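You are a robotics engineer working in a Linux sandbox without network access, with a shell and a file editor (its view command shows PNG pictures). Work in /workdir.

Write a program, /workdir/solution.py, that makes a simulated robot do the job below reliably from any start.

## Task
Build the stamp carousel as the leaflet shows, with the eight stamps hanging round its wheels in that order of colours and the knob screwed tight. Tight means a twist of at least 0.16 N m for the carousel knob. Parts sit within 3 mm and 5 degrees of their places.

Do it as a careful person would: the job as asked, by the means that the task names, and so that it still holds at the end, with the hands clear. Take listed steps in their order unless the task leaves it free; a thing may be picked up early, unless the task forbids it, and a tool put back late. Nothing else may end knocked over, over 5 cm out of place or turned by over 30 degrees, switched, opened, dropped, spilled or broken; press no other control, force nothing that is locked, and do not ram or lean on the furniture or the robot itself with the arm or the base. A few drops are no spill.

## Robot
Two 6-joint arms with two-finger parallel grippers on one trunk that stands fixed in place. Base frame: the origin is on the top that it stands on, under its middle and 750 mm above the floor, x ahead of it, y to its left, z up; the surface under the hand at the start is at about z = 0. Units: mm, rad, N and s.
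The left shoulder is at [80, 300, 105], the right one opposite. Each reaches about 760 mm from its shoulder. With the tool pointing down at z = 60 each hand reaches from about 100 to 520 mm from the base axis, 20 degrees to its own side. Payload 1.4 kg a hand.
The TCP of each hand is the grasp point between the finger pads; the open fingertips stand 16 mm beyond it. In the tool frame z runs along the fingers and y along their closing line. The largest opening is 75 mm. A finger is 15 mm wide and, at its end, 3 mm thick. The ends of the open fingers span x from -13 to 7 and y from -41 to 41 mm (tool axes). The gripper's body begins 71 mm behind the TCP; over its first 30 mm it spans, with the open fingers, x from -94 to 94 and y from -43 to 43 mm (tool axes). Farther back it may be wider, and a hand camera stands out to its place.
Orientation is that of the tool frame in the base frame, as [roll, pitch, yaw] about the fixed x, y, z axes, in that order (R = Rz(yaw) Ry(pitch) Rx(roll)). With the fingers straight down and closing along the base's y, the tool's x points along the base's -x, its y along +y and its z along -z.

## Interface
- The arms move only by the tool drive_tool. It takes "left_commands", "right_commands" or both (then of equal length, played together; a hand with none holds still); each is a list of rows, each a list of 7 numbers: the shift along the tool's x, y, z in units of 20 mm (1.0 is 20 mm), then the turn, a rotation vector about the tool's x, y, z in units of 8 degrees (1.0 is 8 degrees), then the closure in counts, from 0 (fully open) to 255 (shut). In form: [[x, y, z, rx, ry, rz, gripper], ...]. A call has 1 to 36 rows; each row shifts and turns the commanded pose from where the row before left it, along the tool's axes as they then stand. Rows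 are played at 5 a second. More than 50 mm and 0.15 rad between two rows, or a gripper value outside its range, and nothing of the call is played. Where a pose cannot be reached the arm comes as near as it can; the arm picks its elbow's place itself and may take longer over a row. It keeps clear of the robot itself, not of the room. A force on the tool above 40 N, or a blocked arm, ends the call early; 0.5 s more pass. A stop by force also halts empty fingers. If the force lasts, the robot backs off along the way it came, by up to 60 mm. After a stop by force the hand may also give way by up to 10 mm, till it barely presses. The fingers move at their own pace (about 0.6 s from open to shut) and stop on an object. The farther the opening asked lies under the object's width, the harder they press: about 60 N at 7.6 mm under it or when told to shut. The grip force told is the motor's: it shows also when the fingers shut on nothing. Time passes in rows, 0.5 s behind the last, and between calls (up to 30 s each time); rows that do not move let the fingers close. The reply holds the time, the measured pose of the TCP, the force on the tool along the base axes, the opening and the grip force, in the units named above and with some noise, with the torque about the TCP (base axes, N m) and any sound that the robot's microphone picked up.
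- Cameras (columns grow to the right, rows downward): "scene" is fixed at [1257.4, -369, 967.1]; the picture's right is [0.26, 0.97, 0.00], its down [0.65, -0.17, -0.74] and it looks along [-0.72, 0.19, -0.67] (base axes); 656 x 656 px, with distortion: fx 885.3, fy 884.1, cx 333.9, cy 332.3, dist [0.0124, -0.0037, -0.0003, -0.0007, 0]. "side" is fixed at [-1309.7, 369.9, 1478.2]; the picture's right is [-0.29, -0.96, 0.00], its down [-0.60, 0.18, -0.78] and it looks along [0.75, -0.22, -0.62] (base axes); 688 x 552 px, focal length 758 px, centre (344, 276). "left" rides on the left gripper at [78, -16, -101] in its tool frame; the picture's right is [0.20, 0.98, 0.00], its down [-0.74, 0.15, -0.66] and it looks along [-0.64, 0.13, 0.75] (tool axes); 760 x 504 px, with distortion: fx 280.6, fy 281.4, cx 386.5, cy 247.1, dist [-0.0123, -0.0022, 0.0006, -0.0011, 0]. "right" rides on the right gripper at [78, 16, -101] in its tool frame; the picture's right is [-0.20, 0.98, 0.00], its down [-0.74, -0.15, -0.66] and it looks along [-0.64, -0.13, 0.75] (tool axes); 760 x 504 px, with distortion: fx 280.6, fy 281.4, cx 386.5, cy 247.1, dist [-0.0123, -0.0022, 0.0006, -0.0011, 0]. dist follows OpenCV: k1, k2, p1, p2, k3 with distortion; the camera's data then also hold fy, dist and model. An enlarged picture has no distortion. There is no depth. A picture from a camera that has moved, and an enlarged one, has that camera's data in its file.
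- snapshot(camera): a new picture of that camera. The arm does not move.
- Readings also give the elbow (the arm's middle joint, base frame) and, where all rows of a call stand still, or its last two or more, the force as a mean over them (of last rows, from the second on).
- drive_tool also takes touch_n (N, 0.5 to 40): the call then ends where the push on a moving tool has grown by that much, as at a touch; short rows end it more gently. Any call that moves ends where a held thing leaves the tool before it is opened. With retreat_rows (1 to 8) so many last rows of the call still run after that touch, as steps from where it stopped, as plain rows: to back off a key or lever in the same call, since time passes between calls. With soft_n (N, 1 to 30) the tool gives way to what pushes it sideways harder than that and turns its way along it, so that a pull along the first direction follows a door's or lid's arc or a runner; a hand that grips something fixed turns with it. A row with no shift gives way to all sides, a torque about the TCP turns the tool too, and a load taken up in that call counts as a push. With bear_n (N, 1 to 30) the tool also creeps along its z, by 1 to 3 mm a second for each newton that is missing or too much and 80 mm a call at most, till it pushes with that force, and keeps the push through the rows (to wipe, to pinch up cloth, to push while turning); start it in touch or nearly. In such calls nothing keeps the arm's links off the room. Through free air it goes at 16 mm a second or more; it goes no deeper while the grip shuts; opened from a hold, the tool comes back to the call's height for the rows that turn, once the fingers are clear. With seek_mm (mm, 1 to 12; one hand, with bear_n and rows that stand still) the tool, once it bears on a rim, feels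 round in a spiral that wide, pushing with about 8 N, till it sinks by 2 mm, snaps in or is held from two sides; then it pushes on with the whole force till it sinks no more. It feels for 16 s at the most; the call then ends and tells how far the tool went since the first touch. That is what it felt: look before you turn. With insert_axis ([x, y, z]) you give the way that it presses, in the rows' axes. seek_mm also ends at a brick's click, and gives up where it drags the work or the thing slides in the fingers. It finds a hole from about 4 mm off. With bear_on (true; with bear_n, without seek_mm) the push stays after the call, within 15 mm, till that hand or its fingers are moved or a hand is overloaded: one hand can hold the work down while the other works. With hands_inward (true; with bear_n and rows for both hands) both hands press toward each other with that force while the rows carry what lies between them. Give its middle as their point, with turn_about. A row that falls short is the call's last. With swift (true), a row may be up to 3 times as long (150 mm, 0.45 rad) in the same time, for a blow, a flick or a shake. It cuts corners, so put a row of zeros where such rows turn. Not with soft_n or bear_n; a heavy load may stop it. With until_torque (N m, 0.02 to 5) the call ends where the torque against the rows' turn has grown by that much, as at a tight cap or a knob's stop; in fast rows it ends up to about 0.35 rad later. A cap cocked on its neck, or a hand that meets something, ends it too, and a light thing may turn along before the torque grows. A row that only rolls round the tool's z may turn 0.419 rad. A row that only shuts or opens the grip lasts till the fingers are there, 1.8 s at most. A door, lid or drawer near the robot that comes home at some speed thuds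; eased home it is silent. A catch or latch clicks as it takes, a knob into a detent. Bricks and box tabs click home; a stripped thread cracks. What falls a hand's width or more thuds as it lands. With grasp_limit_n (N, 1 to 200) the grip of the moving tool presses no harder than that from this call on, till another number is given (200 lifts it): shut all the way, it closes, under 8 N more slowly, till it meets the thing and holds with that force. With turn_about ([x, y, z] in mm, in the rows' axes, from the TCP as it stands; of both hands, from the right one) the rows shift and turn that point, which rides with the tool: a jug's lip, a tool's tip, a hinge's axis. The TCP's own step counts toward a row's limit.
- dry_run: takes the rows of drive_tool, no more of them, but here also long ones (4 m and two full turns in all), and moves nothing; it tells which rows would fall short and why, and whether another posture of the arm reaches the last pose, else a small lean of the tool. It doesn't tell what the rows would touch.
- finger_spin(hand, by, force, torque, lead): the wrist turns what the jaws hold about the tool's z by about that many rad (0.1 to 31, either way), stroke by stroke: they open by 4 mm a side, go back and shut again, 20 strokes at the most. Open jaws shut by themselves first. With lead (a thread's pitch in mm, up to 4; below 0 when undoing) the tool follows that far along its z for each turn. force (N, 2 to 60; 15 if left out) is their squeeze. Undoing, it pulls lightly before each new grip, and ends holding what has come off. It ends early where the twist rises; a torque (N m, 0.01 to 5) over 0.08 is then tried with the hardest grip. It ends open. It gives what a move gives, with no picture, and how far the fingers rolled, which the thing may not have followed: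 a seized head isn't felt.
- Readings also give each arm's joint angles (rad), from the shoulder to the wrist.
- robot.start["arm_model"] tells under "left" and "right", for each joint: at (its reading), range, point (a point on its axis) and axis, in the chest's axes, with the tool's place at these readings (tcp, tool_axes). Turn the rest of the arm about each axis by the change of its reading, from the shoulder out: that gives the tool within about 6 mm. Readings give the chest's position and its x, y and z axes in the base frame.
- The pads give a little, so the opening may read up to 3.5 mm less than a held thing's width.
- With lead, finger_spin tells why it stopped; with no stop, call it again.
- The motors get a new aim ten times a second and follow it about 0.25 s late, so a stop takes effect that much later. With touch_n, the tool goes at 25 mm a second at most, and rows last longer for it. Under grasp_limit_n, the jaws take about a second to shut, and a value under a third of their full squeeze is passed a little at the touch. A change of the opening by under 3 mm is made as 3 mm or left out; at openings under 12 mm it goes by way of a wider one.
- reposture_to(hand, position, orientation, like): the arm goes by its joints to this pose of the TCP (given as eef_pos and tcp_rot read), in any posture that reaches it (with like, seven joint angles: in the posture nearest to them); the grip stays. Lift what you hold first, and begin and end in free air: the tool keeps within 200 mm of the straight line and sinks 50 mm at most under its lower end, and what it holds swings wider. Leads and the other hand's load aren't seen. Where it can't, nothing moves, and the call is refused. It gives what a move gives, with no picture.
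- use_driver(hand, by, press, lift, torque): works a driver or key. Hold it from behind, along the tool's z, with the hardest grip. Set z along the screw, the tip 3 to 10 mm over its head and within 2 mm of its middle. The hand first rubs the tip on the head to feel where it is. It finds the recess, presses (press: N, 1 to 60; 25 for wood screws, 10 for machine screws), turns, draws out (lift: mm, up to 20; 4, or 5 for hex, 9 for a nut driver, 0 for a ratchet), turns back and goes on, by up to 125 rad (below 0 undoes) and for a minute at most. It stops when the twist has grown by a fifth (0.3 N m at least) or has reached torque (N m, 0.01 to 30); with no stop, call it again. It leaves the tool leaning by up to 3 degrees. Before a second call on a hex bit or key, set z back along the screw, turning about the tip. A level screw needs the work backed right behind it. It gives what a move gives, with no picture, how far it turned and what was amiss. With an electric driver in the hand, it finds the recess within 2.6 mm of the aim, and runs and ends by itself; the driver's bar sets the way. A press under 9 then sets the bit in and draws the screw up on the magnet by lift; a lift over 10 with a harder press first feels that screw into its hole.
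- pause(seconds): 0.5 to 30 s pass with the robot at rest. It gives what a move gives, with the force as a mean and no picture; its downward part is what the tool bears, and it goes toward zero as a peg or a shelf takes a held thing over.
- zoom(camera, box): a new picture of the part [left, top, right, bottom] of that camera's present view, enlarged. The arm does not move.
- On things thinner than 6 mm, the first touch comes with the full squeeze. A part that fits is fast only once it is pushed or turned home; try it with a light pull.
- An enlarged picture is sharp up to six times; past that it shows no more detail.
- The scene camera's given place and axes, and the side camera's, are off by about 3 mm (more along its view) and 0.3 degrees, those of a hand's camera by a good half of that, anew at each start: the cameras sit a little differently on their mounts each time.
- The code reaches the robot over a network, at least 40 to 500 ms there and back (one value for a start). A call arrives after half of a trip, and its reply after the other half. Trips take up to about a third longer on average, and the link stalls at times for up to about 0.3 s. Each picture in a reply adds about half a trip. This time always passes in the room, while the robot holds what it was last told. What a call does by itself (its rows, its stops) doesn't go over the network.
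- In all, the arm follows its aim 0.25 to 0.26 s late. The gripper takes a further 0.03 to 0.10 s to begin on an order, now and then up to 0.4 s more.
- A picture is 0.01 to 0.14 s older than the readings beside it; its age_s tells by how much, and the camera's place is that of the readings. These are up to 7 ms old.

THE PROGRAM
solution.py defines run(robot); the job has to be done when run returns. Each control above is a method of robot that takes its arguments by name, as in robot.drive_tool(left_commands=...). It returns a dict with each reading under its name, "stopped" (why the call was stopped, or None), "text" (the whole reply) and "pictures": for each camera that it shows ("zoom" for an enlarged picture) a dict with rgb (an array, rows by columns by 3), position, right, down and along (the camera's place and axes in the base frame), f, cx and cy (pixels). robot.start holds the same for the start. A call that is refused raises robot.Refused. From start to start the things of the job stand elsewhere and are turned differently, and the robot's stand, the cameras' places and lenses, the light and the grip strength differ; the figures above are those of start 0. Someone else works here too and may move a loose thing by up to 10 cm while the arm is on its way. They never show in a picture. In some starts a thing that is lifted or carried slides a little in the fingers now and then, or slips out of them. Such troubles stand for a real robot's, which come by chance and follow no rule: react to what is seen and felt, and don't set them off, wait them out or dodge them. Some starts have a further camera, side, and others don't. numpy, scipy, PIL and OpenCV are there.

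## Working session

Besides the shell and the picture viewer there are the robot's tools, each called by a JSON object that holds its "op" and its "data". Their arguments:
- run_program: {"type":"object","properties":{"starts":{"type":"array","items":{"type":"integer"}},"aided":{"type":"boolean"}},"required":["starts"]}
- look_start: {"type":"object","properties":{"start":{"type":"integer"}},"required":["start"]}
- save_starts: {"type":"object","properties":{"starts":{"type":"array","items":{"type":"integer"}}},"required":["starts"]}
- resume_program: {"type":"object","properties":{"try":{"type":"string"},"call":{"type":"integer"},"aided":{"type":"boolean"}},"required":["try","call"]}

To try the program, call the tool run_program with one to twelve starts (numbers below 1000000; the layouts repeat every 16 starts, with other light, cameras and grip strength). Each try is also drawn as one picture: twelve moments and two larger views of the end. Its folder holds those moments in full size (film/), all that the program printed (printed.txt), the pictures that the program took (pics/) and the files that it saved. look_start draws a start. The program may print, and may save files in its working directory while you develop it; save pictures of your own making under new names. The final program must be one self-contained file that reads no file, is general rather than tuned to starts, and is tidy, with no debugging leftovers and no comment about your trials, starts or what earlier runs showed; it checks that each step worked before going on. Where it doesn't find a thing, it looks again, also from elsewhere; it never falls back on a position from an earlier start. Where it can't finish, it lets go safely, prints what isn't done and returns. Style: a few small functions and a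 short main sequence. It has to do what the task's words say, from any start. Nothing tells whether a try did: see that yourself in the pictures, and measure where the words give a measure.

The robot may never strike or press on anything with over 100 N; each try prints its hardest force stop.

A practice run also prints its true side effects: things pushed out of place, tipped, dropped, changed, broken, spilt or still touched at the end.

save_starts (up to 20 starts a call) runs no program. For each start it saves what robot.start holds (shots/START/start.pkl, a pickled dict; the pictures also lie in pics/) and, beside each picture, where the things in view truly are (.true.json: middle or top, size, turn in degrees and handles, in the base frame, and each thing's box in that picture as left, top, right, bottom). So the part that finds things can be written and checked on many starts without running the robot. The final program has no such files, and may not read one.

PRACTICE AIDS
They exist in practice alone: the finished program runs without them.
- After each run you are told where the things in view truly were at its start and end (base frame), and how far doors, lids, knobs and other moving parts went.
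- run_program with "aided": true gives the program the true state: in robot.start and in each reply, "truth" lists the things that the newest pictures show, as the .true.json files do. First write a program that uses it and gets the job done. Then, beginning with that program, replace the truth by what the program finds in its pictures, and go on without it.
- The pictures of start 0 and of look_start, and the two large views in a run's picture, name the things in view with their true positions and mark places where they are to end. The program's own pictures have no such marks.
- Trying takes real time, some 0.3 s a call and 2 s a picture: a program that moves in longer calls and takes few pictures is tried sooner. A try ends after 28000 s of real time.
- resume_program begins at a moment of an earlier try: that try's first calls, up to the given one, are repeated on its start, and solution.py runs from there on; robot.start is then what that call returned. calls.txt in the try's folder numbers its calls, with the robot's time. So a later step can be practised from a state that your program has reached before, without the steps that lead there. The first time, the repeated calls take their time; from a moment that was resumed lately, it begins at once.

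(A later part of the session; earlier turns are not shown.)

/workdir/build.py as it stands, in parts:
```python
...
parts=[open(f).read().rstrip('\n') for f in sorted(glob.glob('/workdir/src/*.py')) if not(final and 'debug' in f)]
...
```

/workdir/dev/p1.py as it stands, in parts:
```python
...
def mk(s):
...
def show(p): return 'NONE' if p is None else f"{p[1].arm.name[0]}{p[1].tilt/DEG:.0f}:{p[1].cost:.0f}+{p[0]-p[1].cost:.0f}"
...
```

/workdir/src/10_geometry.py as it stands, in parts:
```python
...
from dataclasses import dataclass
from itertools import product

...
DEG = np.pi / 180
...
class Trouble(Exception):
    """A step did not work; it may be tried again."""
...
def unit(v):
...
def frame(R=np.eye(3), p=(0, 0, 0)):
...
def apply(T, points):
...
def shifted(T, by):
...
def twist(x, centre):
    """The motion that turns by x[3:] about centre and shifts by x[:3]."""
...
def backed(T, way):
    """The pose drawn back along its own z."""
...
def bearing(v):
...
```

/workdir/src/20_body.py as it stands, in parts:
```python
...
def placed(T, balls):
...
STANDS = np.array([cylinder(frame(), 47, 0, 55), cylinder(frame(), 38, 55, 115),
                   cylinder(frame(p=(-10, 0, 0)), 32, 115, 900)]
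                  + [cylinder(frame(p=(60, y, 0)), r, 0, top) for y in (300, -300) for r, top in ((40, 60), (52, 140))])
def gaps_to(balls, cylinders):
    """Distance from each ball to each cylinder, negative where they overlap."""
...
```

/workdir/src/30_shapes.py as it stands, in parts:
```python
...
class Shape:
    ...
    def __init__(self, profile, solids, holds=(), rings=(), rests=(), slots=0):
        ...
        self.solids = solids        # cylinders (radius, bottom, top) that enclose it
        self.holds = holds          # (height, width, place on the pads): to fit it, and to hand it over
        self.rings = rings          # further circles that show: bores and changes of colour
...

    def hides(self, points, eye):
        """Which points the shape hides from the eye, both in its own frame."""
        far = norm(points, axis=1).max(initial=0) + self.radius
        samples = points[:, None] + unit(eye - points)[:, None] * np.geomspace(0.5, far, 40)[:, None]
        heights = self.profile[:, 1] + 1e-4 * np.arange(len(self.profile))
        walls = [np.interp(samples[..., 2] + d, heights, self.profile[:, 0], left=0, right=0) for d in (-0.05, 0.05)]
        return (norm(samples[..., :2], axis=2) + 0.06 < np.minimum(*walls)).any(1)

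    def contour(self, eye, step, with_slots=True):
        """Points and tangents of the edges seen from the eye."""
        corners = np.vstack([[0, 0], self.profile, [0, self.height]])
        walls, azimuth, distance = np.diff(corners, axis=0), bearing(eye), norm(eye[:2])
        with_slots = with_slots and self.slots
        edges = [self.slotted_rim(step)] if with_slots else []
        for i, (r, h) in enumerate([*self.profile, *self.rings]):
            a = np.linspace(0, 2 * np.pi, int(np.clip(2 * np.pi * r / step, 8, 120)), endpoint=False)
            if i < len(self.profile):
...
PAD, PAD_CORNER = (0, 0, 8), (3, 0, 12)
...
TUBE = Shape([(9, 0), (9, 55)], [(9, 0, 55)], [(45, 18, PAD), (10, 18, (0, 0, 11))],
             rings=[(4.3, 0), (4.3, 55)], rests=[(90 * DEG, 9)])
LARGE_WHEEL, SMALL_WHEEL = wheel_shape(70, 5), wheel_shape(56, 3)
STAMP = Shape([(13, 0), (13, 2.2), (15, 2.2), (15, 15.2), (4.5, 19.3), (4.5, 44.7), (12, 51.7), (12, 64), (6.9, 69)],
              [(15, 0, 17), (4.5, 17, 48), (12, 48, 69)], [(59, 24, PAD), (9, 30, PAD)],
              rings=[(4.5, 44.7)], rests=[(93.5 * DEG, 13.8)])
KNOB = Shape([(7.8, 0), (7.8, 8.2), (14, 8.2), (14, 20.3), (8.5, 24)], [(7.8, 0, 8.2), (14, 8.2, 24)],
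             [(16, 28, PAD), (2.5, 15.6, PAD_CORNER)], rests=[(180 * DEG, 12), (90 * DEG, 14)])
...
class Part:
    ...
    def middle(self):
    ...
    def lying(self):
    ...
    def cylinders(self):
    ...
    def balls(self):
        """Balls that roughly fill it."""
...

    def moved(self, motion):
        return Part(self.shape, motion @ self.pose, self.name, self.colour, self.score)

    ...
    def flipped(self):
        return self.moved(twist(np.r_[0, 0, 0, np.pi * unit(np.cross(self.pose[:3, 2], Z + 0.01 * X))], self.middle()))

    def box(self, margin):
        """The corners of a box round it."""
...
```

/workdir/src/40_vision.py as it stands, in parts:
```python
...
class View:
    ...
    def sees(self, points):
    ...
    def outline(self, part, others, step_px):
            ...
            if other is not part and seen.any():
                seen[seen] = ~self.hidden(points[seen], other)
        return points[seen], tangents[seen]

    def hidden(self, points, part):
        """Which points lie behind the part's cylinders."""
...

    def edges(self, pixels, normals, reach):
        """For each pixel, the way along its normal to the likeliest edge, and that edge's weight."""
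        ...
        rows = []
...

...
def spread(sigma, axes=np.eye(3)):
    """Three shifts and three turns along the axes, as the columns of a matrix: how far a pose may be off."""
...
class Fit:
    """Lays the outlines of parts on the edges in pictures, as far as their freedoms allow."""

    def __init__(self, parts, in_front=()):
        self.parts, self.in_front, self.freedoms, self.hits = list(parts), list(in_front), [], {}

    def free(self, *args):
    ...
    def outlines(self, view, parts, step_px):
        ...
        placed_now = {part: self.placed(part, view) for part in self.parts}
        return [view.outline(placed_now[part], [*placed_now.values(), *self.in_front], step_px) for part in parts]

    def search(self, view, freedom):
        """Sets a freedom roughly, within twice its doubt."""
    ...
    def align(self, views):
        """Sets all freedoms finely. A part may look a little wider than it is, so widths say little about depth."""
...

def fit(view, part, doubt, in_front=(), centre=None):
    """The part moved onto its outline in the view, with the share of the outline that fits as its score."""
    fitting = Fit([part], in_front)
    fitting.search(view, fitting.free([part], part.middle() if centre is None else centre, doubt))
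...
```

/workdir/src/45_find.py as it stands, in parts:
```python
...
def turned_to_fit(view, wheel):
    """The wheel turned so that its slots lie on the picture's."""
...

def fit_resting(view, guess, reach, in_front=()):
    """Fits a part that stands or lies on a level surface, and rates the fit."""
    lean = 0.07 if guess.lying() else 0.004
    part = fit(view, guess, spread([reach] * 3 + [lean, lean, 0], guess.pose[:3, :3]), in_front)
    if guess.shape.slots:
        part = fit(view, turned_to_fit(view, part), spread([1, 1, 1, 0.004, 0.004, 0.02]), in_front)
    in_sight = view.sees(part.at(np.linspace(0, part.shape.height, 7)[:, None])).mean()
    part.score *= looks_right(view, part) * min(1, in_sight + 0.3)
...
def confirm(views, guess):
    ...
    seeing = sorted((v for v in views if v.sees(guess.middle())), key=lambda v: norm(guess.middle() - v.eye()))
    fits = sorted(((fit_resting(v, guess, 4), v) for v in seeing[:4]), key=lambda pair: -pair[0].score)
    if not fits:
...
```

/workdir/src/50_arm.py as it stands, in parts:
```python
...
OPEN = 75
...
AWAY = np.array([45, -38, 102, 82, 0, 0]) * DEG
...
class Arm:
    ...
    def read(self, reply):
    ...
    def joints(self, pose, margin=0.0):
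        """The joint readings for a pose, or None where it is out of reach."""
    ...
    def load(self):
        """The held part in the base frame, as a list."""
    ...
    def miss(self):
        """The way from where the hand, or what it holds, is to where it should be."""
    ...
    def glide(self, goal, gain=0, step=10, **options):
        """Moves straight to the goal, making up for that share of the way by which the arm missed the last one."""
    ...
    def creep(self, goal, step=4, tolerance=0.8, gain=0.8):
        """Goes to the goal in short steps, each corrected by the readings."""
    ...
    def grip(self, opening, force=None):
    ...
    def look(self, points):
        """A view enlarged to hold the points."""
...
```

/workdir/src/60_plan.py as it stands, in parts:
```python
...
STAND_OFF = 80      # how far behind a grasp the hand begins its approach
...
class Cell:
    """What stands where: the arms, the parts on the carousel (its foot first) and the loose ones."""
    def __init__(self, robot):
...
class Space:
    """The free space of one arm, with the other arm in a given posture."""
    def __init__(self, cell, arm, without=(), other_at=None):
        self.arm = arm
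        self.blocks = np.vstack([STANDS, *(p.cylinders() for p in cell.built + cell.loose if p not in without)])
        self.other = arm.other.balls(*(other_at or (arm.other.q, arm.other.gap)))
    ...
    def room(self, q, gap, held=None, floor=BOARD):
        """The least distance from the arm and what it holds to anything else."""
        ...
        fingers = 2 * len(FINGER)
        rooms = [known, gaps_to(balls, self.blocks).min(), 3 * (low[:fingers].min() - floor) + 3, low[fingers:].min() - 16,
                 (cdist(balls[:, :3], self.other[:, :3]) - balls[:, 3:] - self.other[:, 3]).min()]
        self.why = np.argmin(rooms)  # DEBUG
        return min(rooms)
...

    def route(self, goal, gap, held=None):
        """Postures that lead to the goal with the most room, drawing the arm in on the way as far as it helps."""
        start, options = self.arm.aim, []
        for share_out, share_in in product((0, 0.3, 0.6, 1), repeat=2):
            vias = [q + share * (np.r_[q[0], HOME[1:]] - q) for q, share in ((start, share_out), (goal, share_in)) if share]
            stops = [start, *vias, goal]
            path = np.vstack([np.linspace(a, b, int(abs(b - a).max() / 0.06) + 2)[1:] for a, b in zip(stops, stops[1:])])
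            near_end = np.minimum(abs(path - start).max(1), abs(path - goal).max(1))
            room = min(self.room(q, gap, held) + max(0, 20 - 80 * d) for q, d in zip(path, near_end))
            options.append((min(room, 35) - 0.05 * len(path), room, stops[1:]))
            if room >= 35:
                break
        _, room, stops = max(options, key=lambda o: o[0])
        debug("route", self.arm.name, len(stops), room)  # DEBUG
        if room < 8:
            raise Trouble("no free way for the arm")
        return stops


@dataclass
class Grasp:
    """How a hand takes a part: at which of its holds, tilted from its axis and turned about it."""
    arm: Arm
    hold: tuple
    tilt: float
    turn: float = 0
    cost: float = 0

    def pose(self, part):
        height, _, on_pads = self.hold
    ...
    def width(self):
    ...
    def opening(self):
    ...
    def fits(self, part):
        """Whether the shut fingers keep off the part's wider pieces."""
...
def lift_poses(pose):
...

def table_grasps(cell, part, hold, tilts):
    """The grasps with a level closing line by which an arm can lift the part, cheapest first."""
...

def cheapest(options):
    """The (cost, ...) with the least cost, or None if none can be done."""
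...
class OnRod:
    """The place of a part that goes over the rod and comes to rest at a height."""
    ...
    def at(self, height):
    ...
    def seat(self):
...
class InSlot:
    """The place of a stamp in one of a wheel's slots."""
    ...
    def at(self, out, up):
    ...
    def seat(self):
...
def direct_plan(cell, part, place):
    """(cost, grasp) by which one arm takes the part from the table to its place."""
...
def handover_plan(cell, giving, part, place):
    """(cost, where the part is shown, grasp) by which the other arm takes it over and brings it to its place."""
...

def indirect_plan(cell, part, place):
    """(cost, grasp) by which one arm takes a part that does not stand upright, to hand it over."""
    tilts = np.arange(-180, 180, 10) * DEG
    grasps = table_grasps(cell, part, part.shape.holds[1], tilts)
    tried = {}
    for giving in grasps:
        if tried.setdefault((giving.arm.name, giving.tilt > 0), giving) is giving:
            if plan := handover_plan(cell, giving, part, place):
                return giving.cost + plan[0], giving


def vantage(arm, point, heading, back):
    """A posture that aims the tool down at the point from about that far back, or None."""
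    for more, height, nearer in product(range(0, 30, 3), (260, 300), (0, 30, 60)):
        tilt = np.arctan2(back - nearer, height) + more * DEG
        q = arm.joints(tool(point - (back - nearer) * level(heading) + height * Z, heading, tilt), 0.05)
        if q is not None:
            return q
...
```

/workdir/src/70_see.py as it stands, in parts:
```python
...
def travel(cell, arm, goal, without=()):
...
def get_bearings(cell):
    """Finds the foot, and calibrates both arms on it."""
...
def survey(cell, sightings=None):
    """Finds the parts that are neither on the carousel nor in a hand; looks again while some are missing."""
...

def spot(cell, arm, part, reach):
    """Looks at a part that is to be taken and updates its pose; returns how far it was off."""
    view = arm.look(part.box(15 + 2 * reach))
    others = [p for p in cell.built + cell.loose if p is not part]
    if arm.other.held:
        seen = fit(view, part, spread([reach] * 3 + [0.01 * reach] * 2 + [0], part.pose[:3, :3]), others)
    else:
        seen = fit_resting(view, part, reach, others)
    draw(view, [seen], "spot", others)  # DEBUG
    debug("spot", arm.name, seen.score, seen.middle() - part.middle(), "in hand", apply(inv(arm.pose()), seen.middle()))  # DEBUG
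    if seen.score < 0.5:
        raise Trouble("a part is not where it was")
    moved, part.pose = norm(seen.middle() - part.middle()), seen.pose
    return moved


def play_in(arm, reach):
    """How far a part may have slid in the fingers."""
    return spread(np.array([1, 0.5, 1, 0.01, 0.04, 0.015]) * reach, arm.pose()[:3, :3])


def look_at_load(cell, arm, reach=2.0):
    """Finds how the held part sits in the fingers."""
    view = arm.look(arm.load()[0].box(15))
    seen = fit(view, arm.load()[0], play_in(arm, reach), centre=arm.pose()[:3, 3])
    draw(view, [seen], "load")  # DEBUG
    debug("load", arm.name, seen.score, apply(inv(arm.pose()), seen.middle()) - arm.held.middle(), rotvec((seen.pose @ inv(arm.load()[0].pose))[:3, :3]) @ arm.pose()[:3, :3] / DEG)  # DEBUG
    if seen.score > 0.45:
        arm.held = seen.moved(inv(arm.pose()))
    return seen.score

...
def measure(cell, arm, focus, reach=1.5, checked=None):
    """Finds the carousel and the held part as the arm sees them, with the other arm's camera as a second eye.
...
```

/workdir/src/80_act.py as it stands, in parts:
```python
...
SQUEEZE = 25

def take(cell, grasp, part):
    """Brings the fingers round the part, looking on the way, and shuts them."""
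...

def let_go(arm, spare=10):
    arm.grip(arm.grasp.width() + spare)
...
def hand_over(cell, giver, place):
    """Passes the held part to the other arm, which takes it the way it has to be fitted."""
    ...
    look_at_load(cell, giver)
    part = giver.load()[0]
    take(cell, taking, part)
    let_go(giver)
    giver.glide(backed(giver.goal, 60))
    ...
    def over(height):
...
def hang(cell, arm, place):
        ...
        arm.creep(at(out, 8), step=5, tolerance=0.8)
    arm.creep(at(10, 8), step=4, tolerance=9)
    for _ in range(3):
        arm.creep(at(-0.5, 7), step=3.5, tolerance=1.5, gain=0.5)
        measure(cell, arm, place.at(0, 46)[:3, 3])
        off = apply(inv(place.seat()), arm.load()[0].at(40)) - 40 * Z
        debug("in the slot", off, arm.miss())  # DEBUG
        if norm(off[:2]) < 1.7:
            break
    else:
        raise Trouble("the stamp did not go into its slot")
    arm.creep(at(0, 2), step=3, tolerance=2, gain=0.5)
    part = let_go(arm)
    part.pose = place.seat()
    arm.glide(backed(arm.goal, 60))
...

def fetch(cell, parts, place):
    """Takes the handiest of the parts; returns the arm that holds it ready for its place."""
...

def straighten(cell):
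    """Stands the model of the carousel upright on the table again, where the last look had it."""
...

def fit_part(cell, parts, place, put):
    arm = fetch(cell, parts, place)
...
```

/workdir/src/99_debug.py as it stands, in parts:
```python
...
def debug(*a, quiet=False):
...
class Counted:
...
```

```bash
cd /workdir && python3 - <<'EOF'
s=open('src/40_vision.py').read()
a=s.index('    def hidden(self'); b=s.index('    def edges(self')
s=s[:a]+s[b:]
s=s.replace('~self.hidden(points[seen], other)','~other.hides(points[seen], self.eye())')
open('src/40_vision.py','w').write(s)

s=open('src/30_shapes.py').read()
s=s.replace('''    def moved(self, motion):''','''    def hides(self, points, eye):
        """Which points lie behind its cylinders."""
        local = apply(inv(self.pose), points)
        ray = apply(inv(self.pose), eye) - local
        nearest = -(local[:, :2] * ray[:, :2]).sum(1) / (ray[:, :2] ** 2).sum(1)
        behind = np.zeros(len(points), bool)
        for radius, *ends in self.shape.solids:
            enter, leave = np.sort([(h - local[:, 2]) / (ray[:, 2] + 1e-9) for h in ends], axis=0).clip(0.004, 1)
            t = nearest.clip(enter, leave)[:, None]
            behind |= (leave > enter) & (norm((local + t * ray)[:, :2], axis=1) < radius)
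        return behind

    def spine(self):
        return self.at(np.linspace(0, self.shape.height, 7)[:, None])

    def moved(self, motion):''')
s=s.replace('''        return self.moved(twist(np.r_[0, 0, 0, np.pi * unit(np.cross(self.pose[:3, 2], Z + 0.01 * X))], self.middle()))''','''        return self.moved(twist(np.r_[0, 0, 0, np.pi * (Z if self.lying() else X)], self.middle()))''')
s=s.replace('''# (height, width, place on the pads): to fit it, and to hand it over''','''# (height, width, place on the pads): the first to fit it, the others to hand it over''')
s=s.replace('''[(59, 24, PAD), (9, 30, PAD)]''','''[(59, 24, PAD), (9, 30, PAD), (28, 9, (0, 0, 11))]''')
open('src/30_shapes.py','w').write(s)

s=open('src/45_find.py').read()
s=s.replace('view.sees(part.at(np.linspace(0, part.shape.height, 7)[:, None])).mean()','view.sees(part.spine()).mean()')
s=s.replace('''def fit_resting(view, guess, reach, in_front=()):
    """Fits a part that stands or lies on a level surface, and rates the fit."""
    lean = 0.07 if guess.lying() else 0.004
    part = fit(view, guess, spread([reach] * 3 + [lean, lean, 0], guess.pose[:3, :3]), in_front)
    if guess.shape.slots:
        part = fit(view, turned_to_fit(view, part), spread([1, 1, 1, 0.004, 0.004, 0.02]), in_front)
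''','''def rest_doubt(part, reach):
    """How far a part that stands or lies on a level surface may be off."""
    lean = 0.07 if part.lying() else 0.004
    return spread([reach] * 3 + [lean, lean, 0.02 * bool(part.shape.slots)], part.pose[:3, :3])


def fit_resting(view, guess):
    """Fits a part at rest, and rates the fit."""
    part = fit(view, guess, rest_doubt(guess, 4))
    if guess.shape.slots:
        part = fit(view, turned_to_fit(view, part), rest_doubt(part, 1))
''').replace('fit_resting(v, guess, 4)','fit_resting(v, guess)')
open('src/45_find.py','w').write(s)

s=open('src/40_vision.py').read()
s=s.replace('''    def __init__(self, parts, in_front=()):
        self.parts, self.in_front, self.freedoms, self.hits = list(parts), list(in_front), [], {}''','''    def __init__(self, parts):
        self.parts, self.freedoms, self.hits = list(parts), [], {}''')
s=s.replace('[*placed_now.values(), *self.in_front], step_px)','placed_now.values(), step_px)')
s=s.replace('def fit(view, part, doubt, in_front=(), centre=None):','def fit(view, part, doubt, centre=None):').replace('Fit([part], in_front)','Fit([part])')
open('src/40_vision.py','w').write(s)

s=open('src/60_plan.py').read()
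a=s.index('    def route(self'); b=s.index('@dataclass\nclass Grasp')
s=s[:a]+'''    def route(self, goal, gap, held=None):
        """Postures that lead to the goal with the most room, backing off and drawing the arm in as far as it helps."""
        arm, start = self.arm, self.arm.aim

        @cache
        def leg(a, b):
            path = np.linspace(a, b, int(abs(np.subtract(b, a)).max() / 0.05) + 2)
            near_end = np.minimum(abs(path - start).max(1), abs(path - goal).max(1))
            return min(self.room(q, gap, held) + max(0, 20 - 80 * d) for q, d in zip(path, near_end)), len(path)

        def rating(stops):
            rooms, lengths = zip(*(leg(tuple(a), tuple(b)) for a, b in zip(stops, stops[1:])))
            return min(*rooms, 35) - 0.04 * sum(lengths), min(rooms)

        def way_out(q):
            vias = [arm.joints(backed(shifted(arm.pose(q), up * Z), back), 0.02) for up, back in product((0, 50, 110), (0, 50, 100))]
            return max(([q, via, np.r_[q[0], AWAY[1:]]] for via in [q, *vias] if via is not None), key=rating)[1:]

        stops = [start, goal]
        if rating(stops)[1] < 35:
            vias = way_out(start) + way_out(goal)[::-1]
            stops = max(([start, *compress(vias, used), goal] for used in product((0, 1), repeat=4)), key=rating)
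        debug("route", self.arm.name, len(stops) - 1, rating(stops)[1])  # DEBUG
        if rating(stops)[1] < 5:
            raise Trouble("no free way for the arm")
        return stops[1:]


'''+s[b:]
a=s.index('def table_grasps('); b=s.index('def cheapest(')
s=s[:a]+'''def pick_cost(space, grasp, part):
    """How awkward it is to take the part from the table so; a part hidden from the hand's camera costs more."""
    pose = grasp.pose(part)
    if pose[2, 2] > -0.4:
        return np.inf
    floor = part.middle()[2] - min(part.shape.rests, key=lambda r: abs(np.cos(r[0]) - part.pose[2, 2]))[1]
    lifts = [(lifted, grasp.width(), grasp.held(part)) for lifted in lift_poses(pose)[1:]]
    cost = space.cost(grasp.stops(part) + lifts, floor)
    if np.isfinite(cost):
        eye = (backed(pose, 35) @ grasp.arm.mount)[:3, 3]
        cost += 8 * np.any([other.hides(part.spine(), eye) for other in space.parts], axis=0).mean()
    return cost


def table_grasps(cell, part, hold, tilts):
    """The grasps with a level closing line by which an arm can lift the part, cheapest first."""
    turns = np.arange(0, 360, 10) * DEG
    if part.lying():
        turns = bearing(part.pose[2]) + np.array([0, 12, -12, 180, 192, 168]) * DEG
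    found = []
    for arm in cell.arms:
        space = Space(cell, arm, [part], (arm.other.away, OPEN))
        for tilt in tilts:
            for turn in turns if Grasp(arm, hold, tilt).fits(part) else ():
                found.append(Grasp(arm, hold, tilt, turn))
                found[-1].cost = pick_cost(space, found[-1], part)
    return sorted((g for g in found if np.isfinite(g.cost)), key=lambda g: g.cost)


'''+s[b:]
s=s.replace('''        self.blocks = np.vstack([STANDS, *(p.cylinders() for p in cell.built + cell.loose if p not in without)])''','''        self.parts = [p for p in cell.built + cell.loose if p not in without]
        self.blocks = np.vstack([STANDS, *(p.cylinders() for p in self.parts)])''')
a=s.index('def indirect_plan('); b=s.index('def vantage(')
s=s[:a]+'''def indirect_plan(cell, part, place):
    """(cost, grasp) by which one arm takes a part to hand it over."""
    ways_up = [part, part.flipped()] if part.shape is TUBE and part.lying() else [part]
    grasps = [grasp for hold in part.shape.holds[1:] for grasp in table_grasps(cell, part, hold, np.arange(-180, 180, 10) * DEG)]
    tried = {}
    for giving in sorted(grasps, key=lambda g: g.cost):
        if tried.setdefault((giving.arm.name, giving.hold, giving.tilt > 0), giving) is giving:
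            if plan := handover_plan(cell, giving, part, place):
                return giving.cost + plan[0], giving


def plan_for(cell, part, place):
    """(cost, grasp) for taking the part to its place, or None."""
    return direct_plan(cell, part, place) or indirect_plan(cell, part, place)


'''.replace('''    ways_up = [part, part.flipped()] if part.shape is TUBE and part.lying() else [part]
''','')+s[b:]
open('src/60_plan.py','w').write(s)
s=open('src/10_geometry.py').read()
s=s.replace('from itertools import product','from functools import cache\nfrom itertools import compress, product')
open('src/10_geometry.py','w').write(s)

s=open('src/70_see.py').read()
a=s.index('def spot('); b=s.index('def play_in(')
s=s[:a]+'''def spot(cell, arm, part, reach):
    """Looks at a part that is to be taken, and updates its pose and those of its neighbours."""
    view = arm.look(part.box(15 + 4 * reach))
    near = [p for p in cell.built + cell.loose if p is not part and norm(p.middle() - part.middle()) < 170]

    def fitted(guess):
        fitting = Fit([guess, *near])
        fitting.search(view, fitting.free(fitting.parts, part.middle(), spread([reach] * 3 + [0.002 * reach] * 2 + [0])))
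        for p in fitting.parts:
            if p not in cell.built:
                doubt = rest_doubt(p, 0.6 * reach) if p is not guess or part in cell.loose else play_in(arm.other, reach)
                fitting.search(view, fitting.free([p], p.middle(), doubt))
        fitting.align([view])
        return fitting.share([guess]), fitting

    either_way = reach > 5 and part in cell.loose and (part.shape is KNOB or part.shape is STAMP and part.lying())
    shares = [fitted(guess) for guess in ([part, part.flipped()] if either_way else [part])]
    share, fitting = max(shares, key=lambda pair: pair[0])
    seen = fitting.placed(fitting.parts[0])
    draw(view, [fitting.placed(p) for p in fitting.parts], "spot")  # DEBUG
    debug("spot", arm.name, np.array([s[0] for s in shares]), seen.middle() - part.middle(), "in hand", apply(inv(arm.pose()), seen.middle()), np.array([fitting.share([p]) for p in near]))  # DEBUG
    if share < 0.45:
        raise Trouble("a part is not where it was")
    part.pose = seen.pose
    for p in near:
        if p in cell.loose:
            p.pose = fitting.placed(p).pose


'''+s[b:]
open('src/70_see.py','w').write(s)

s=open('src/80_act.py').read()
a=s.index('def take('); b=s.index('def let_go(')
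s=s[:a]+'''def draw_near(cell, grasp, part):
    """Brings the open hand to where its approach begins, and looks."""
    arm = grasp.arm
    arm.opening = grasp.opening()
    travel(cell, arm, arm.joints(backed(grasp.pose(part), STAND_OFF)))
    spot(cell, arm, part, 6)


def take(cell, grasp, part):
    """Brings the fingers round the part, looking on the way, and shuts them."""
    arm = grasp.arm
    arm.glide(backed(grasp.pose(part), 60))
    arm.creep(backed(grasp.pose(part), 32), step=14, tolerance=3)
    spot(cell, arm, part, 2.5)
    arm.creep(grasp.pose(part), step=6, tolerance=1)
    spot(cell, arm, part, 1.5)
    if norm((grasp.pose(part) - arm.pose())[:3, 3]) > 1.6:
        arm.creep(grasp.pose(part), tolerance=1)
    arm.grip(0, SQUEEZE)
    debug("gripped", arm.name, arm.gap, grasp.width(), arm.reply[arm.name + "_gripper_force"], "off", apply(inv(arm.pose()), grasp.pose(part)[:3, 3]))  # DEBUG
    if not -5 < arm.gap - grasp.width() < 2.5:
        raise Trouble("the fingers did not shut on the part")
    held = part.moved(inv(arm.pose()))
    arm.held, arm.grasp = held.moved(frame(p=-held.at(grasp.hold[0])[1] * Y)), grasp


def pick(cell, grasp, part):
    """Lifts the part, unless a look from near by shows that this grasp won't do; tells which."""
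    arm, other = grasp.arm, grasp.arm.other
    space = Space(cell, arm, [part])
    if min(space.room_from_other(arm.joints(pose)) for pose, _, _ in grasp.stops(part)) < 60:
        travel(cell, other, other.away)
    axis = part.pose[:3, 2]
    draw_near(cell, grasp, part)
    if axis @ part.pose[:3, 2] < 0.9 or pick_cost(Space(cell, arm, [part]), grasp, part) > grasp.cost + 20:
        return False
    take(cell, grasp, part)
    cell.loose.remove(part)
    for pose, step in zip(lift_poses(arm.goal), (4, 7, 15)):
        arm.glide(pose, step=step)
    look_at_load(cell, arm)
    return True


def post_watch(cell, arm):
    """Brings the other arm back to its perch."""
    if abs(arm.other.aim - arm.other.perch).max() > 0.01:
        travel(cell, arm, arm.perch)
        travel(cell, arm.other, arm.other.perch)


'''+s[b:]
s=s.replace('''    part = giver.load()[0]
    take(cell, taking, part)''','''    part = giver.load()[0]
    draw_near(cell, taking, part)
    take(cell, taking, part)''')
a=s.index('    arm.creep(at(10, 8), step=4'); b=s.index('    part = let_go(arm)\n    part.pose = place.seat()')
s=s[:a]+'''    arm.creep(at(10, 8), step=4, tolerance=9)
    for _ in range(3):
        arm.creep(at(0, 7), step=3.5, tolerance=1.5, gain=0.5)
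        measure(cell, arm, place.at(0, 46)[:3, 3])
        out, aside, _ = apply(inv(place.seat()), arm.load()[0].at(40))
        debug("in the slot", out, aside, _ - 40, arm.miss())  # DEBUG
        if -3.5 < out < 1.5 and abs(aside) < 3:
            break
    else:
        raise Trouble("the stamp did not go into its slot")
    arm.creep(at(0, 2), step=3, tolerance=2, gain=0.5)
'''+s[b:]
a=s.index('def fetch('); b=s.index('def straighten(')
s=s[:a]+'''def fetch(cell, jobs):
    """Takes the handiest of the jobs' parts; returns the arm that holds it ready for its place, and that place."""
    for _ in range(4):
        plan = cheapest((*plan, part, place) for part, place in jobs if (plan := plan_for(cell, part, place)))
        if not plan:
            raise Trouble("no way to take the part")
        _, grasp, part, place = plan
        debug("plan", part.name, plan[0], grasp.arm.name, grasp.hold, grasp.tilt / DEG)  # DEBUG
        if pick(cell, grasp, part):
            post_watch(cell, grasp.arm)
            return grasp.arm if grasp.hold == part.shape.holds[0] else hand_over(cell, grasp.arm, place), place
        travel(cell, grasp.arm, grasp.arm.perch)
        post_watch(cell, grasp.arm)
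    raise Trouble("no grasp suits the part")


'''+s[b:]
a=s.index('def fit_part(')
s=s[:a]+'''def fit_part(cell, jobs, put):
    arm, place = fetch(cell, jobs)
    part = put(cell, arm, place)
    cell.built.append(part)
    measure(cell, arm, part.middle(), 2.5, part)
    travel(cell, arm, arm.perch)
    straighten(cell)


def slots_for(cell, wheel, names):
    """The slot for each colour, counter-clockwise in the given order, turned so that the arms reach them best."""
    slots = [InSlot(cell, wheel, k) for k in range(len(names))]

    def cost(name, slot):
        stamp = next((p for p in cell.loose if p.name == name), None)
        crowded = copy(cell)
        crowded.built = cell.built + [Part(STAMP, s.seat()) for s in slots if s is not slot]
        plan = stamp and plan_for(crowded, stamp, InSlot(crowded, wheel, slot.slot))
        return plan[0] if plan else 1000

    orders = [dict(zip(names, slots[k:] + slots[:k])) for k in range(len(names))]
    return min(orders, key=lambda order: sum(cost(*job) for job in order.items()))
'''
open('src/80_act.py','w').write(s)

s=open('src/60_plan.py').read()
s=s.replace('''        rooms = [known, gaps_to(balls, self.blocks).min(), 3 * (low[:fingers].min() - floor) + 3, low[fingers:].min() - 16,
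                 (cdist(balls[:, :3], self.other[:, :3]) - balls[:, 3:] - self.other[:, 3]).min()]
''','''        rooms = [known, gaps_to(balls, self.blocks).min(), 3 * (low[:fingers].min() - floor) + 3, low[fingers:].min() - 16,
                 gap_between(balls, self.other)]
''')
open('src/60_plan.py','w').write(s)
s=open('src/20_body.py').read()
s+='''

def gap_between(balls, others):
    return (cdist(balls[:, :3], others[:, :3]) - balls[:, 3:] - others[:, 3]).min()
'''
open('src/20_body.py','w').write(s)
s=open('src/80_act.py').read()
s=s.replace('''    space = Space(cell, arm, [part])
    if min(space.room_from_other(arm.joints(pose)) for pose, _, _ in grasp.stops(part)) < 60:''','''    if min(gap_between(arm.balls(arm.joints(pose), OPEN), other.balls(other.q, OPEN)) for pose, _, _ in grasp.stops(part)) < 70:''')
open('src/80_act.py','w').write(s)
EOF
cat > dev/main1.py <<'EOF'
def run(robot):
    robot = Counted(robot)
    cell = Cell(robot)
    try:
        survey(cell, get_bearings(cell))
        save_state(cell, "survey")
        for base, wheel, names in ((18, LARGE_WHEEL, ("red", "blue", "green", "yellow", "black")), (95, SMALL_WHEEL, ("orange", "white", "purple"))):
            for shape, height in ((TUBE, base), (wheel, base + 55)):
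                fit_part(cell, [(p, OnRod(cell, height)) for p in cell.loose if p.shape is shape], thread)
                save_state(cell, f"rod{height}")
            slots = slots_for(cell, cell.built[-1], names)
            for _ in names:
                fit_part(cell, [(p, slots[p.name]) for p in cell.loose if p.name in slots], hang)
                save_state(cell, cell.built[-1].name)
        fetch(cell, [(p, OnRod(cell, 172)) for p in cell.loose])
        save_state(cell, "knob")
    except Trouble as t:
        print("trouble", t)
EOF
python3 build.py dev/main1.py; cd dev; timeout 200 python3 p9.py | grep -v w1; cat > p2.py <<'EOF'
from p1 import *
for s in map(int,sys.argv[1:]):
    c=mk(s); t=time.time(); out=f"{s}"
    for base, wheel, names in ((18, LARGE_WHEEL, ("red", "blue", "green", "yellow", "black")), (95, SMALL_WHEEL, ("orange", "white", "purple")),(172,KNOB,())):
        def do(jobs):
            global out
            plan = cheapest((*plan, part, place) for part, place in jobs if (plan := plan_for(c, part, place)))
            if not plan: out+=' NONE'+str([(p.name,p.middle()[:2].round().tolist()) for p,_ in jobs]); plan=(0,None,*jobs[0])
            else: out+=f" {plan[2].name[:3]}{'' if plan[1].hold==plan[2].shape.holds[0] else '*%d'%plan[1].hold[0]}:"+show(plan)
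            _,g,p,pl=plan; c.loose.remove(p); p.pose=pl.seat(); c.built.append(p)
        for shape, height in ((TUBE, base), (wheel, base + 55)) if names else ((KNOB,172),):
            do([(p, OnRod(c, height)) for p in c.loose if p.shape is shape])
        if names:
            slots = slots_for(c, c.built[-1], names)
            for _ in names: do([(p, slots[p.name]) for p in c.loose if p.name in slots])
    print(out,round(time.time()-t),flush=True)
EOF
(timeout 550 python3 p2.py 3 4 9 0 1 2 5 6 > /tmp/a.txt 2>&1 &  timeout 550 python3 p2.py 7 8 10 11 12 13 14 15 > /tmp/b.txt 2>&1; wait); cat /tmp/a.txt /tmp/b.txt
```

```text
1651 lines
0 47.42626867299729 20.0 [-2.39 21.27 65.99 76.19 -0.69 -6.11] [31.77 34.66 61.74 74.13 15.58 45.63]
2
1 43.74776631375998 20.0 [-2.39 21.27 65.99 76.19 -0.69 -6.11] [ 43.37  43.33  47.84  72.46  -3.02 -12.47]
1
2 19.2391083321839 50.0 [  6.05  -8.35 113.88  30.93  19.74  13.59] [ 65.01   3.15 115.5   22.52  29.9   24.9 ]
3
3 18.465718628003685 40.0 [ -2.96  -1.88 101.82  43.54  -1.8   -6.12] [ 54.07 -20.52 131.03  34.21  11.26   9.77]
2
4 18.55702697191631 50.0 [  6.05  -8.35 113.88  30.93  19.74  13.59] [ 28.1  -22.25 138.14  17.51  -0.26  -4.11]
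2
3 spa:r35:6+7 lar:l35:6+8 bla:r50:6+11 blu:l50:7+10 gre:r50:8+11 red:r20:7+13 yel:r40:10+11 spa:r35:6+7 sma:r40:6+7 ora:l50:6+11 whi:r30:6+11 pur:r50:7+10 car:r35:6+18 57
4 spa:l40:6+7 lar:l30:7+7 gre:r30:6+10 blu:r50:7+10 red:l30:6+12 yel:l20:7+11 bla:l50:7+12 spa:l35:8+7 sma:l35:6+7 whi:l30:6+10 pur:r50:6+11 ora:l30:9+12 car:r40:8+17 61
9 spa:l40:7+7 lar:l30:7+7 red:r50:6+10 yel:l30:6+10 gre:l50:6+11 blu:r50:10+12 bla:r50:12+10 spa:l35:9+7 sma:r40:6+8 pur:l50:6+10 ora:r50:6+11 whi:r50:6+11 car:r40:6+18 53
0 spa:r40:8+8 lar:r40:7+7 red:r30:6+10 blu:r50:6+10 yel:l50:8+10 gre:r20:7+14 bla*9:r100:12+23 spa:l45:9+8 sma:r40:6+7 pur:r50:6+10 ora:l50:6+11 whi:r40:6+11 car:r40:6+18 75
1 spa:r35:6+7 lar:r30:6+7 yel:r50:6+10 gre:r50:7+11 red:r20:6+12 blu:r50:10+13 bla*9:l110:8+24 spa:r45:6+8 sma:r30:6+7 pur:r30:6+10 whi:r30:6+11 ora:l50:7+11 car:r40:8+18 63
2 spa:r35:8+7 lar:r35:7+7 bla:r50:6+10 red:r40:6+11 yel:l40:6+11 blu:r50:6+11 gre:r20:7+14 spa*10:r130:24+22 sma:r35:6+7 pur:r30:6+10 whi:r40:6+11 ora:l50:6+11 car:r45:25+18 67
5 spa:r35:6+8 lar:l35:7+8 blu:r30:6+10 gre:r50:7+11 red:r50:7+11 bla:l50:8+10 yel:l50:6+15 spa:r35:6+8 sma:r35:6+7 whi:r30:6+10 pur:r50:12+12 ora*28:r100:7+28 car:r35:6+18 69
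6 spa:r35:6+7 lar:l35:7+8 red:r30:6+10 bla:r50:6+10 blu:r50:6+11 yel:l40:6+11 gre:r20:6+13 spa:r35:6+7 sma:r40:6+7 pur:r30:6+11 whi:r40:6+11 ora:l50:6+11 car*2:r-140:11+42 66
7 spa:r40:6+8 lar:l30:7+7 red:r50:6+10 yel:l30:7+10 gre:l50:7+11 blu:r50:6+12 bla*9:l-90:10+26 spa:r50:6+8 sma:r30:6+7 whi:l50:6+10 ora:r50:6+11 pur:r30:7+11 car:r40:6+17 56
8 spa:r45:7+8 lar:r35:7+7 yel:r30:6+10 blu:l50:7+10 gre:r50:8+11 red:r20:7+13 bla*28:l90:10+32 spa:r35:6+7 sma:r40:6+7 whi:r50:6+10 ora:l50:6+11 pur:r30:6+11 car:r45:24+17 71
10 spa:l35:6+7 lar:l30:7+7 gre:l50:6+10 red:r50:6+11 yel:l30:7+11 bla:l30:6+13 NONE[('blue', [135.0, 317.0])] spa:l35:8+7 sma:l30:6+7 pur:r50:6+10 whi:l50:6+10 ora:l30:7+11 car:l40:7+18 57
11 spa:l35:6+7 lar:l30:7+7 blu:l30:6+10 gre:r50:6+10 yel:l20:11+12 bla:l20:9+12 red*28:r90:8+30 spa:l35:7+7 sma:l35:6+7 ora:l30:6+10 pur:r50:6+11 whi:l50:6+14 car:l40:7+17 70
12 spa:r30:8+8 lar:l30:7+7 yel:l30:7+10 bla:r50:6+10 red:r40:7+12 blu:r50:6+12 gre*28:r-60:12+41 spa:r50:6+8 sma:r30:6+7 whi:l50:6+10 ora:r50:6+10 pur:l50:6+11 car:r40:8+17 56
13 spa:r50:6+8 lar:r30:7+7 bla:l30:6+10 blu:r50:6+11 red:r40:6+11 yel:r20:7+11 gre:r20:7+13 spa:r35:6+7 sma:r40:6+7 whi:r30:6+10 pur:r40:6+11 ora*28:r100:7+26 car:r40:12+18 65
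14 spa:r35:7+7 lar:r35:6+7 red:r30:6+10 yel:l50:7+10 blu:r50:6+11 gre:r20:6+13 bla*9:r-80:8+26 spa:r50:10+8 sma:r40:6+7 pur:r50:6+10 whi:r30:6+11 ora*9:r-90:11+26 car:r40:6+17 62
15 spa:l40:7+8 lar:l35:6+8 yel:r50:6+10 blu:l30:6+11 bla:r50:6+11 gre:r40:6+11 red:r20:7+12 spa:r50:8+8 sma:r40:6+7 pur:r30:6+10 whi:r30:6+11 ora*9:r130:8+23 car:r40:6+18 67
```

```bash
cd /workdir && ls && wc -l src/*.py dev/*.py && cat dev/main1.py
```

```text
build.py
dev
pics
runs
shots
solution.py
src
start0
    86 src/10_geometry.py
    97 src/20_body.py
   155 src/30_shapes.py
   228 src/40_vision.py
   152 src/45_find.py
   128 src/50_arm.py
    29 src/55_calibrate.py
   279 src/60_plan.py
   196 src/70_see.py
   185 src/80_act.py
    75 src/99_debug.py
    41 dev/base.py
    23 dev/c1.py
    36 dev/c2.py
    15 dev/c3.py
    29 dev/collect.py
    19 dev/e1.py
    13 dev/e2.py
    14 dev/f1.py
    18 dev/g1.py
    15 dev/g2.py
    19 dev/k0.py
    60 dev/kin.py
    28 dev/m1.py
    18 dev/main1.py
    11 dev/mont.py
    47 dev/off.py
    17 dev/p1.py
    16 dev/p2.py
    15 dev/p3.py
    22 dev/p4.py
    16 dev/p5.py
     9 dev/p6.py
    12 dev/p7.py
     5 dev/p8.py
    19 dev/p9.py
    49 dev/sv.py
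    13 dev/t1.py
    19 dev/t10.py
    15 dev/t11.py
    21 dev/t12.py
    23 dev/t2.py
    11 dev/t3.py
     3 dev/t4.py
    30 dev/t5.py
    15 dev/t6.py
    33 dev/t7.py
    11 dev/t8.py
     9 dev/t9.py
    98 dev/v0.py
   145 dev/vis.py
  2642 total
def run(robot):
    robot = Counted(robot)
    cell = Cell(robot)
    try:
        survey(cell, get_bearings(cell))
        save_state(cell, "survey")
        for base, wheel, names in ((18, LARGE_WHEEL, ("red", "blue", "green", "yellow", "black")), (95, SMALL_WHEEL, ("orange", "white", "purple"))):
            for shape, height in ((TUBE, base), (wheel, base + 55)):
                fit_part(cell, [(p, OnRod(cell, height)) for p in cell.loose if p.shape is shape], thread)
                save_state(cell, f"rod{height}")
            slots = slots_for(cell, cell.built[-1], names)
            for _ in names:
                fit_part(cell, [(p, slots[p.name]) for p in cell.loose if p.name in slots], hang)
                save_state(cell, cell.built[-1].name)
        fetch(cell, [(p, OnRod(cell, 172)) for p in cell.loose])
        save_state(cell, "knob")
    except Trouble as t:
        print("trouble", t)
```

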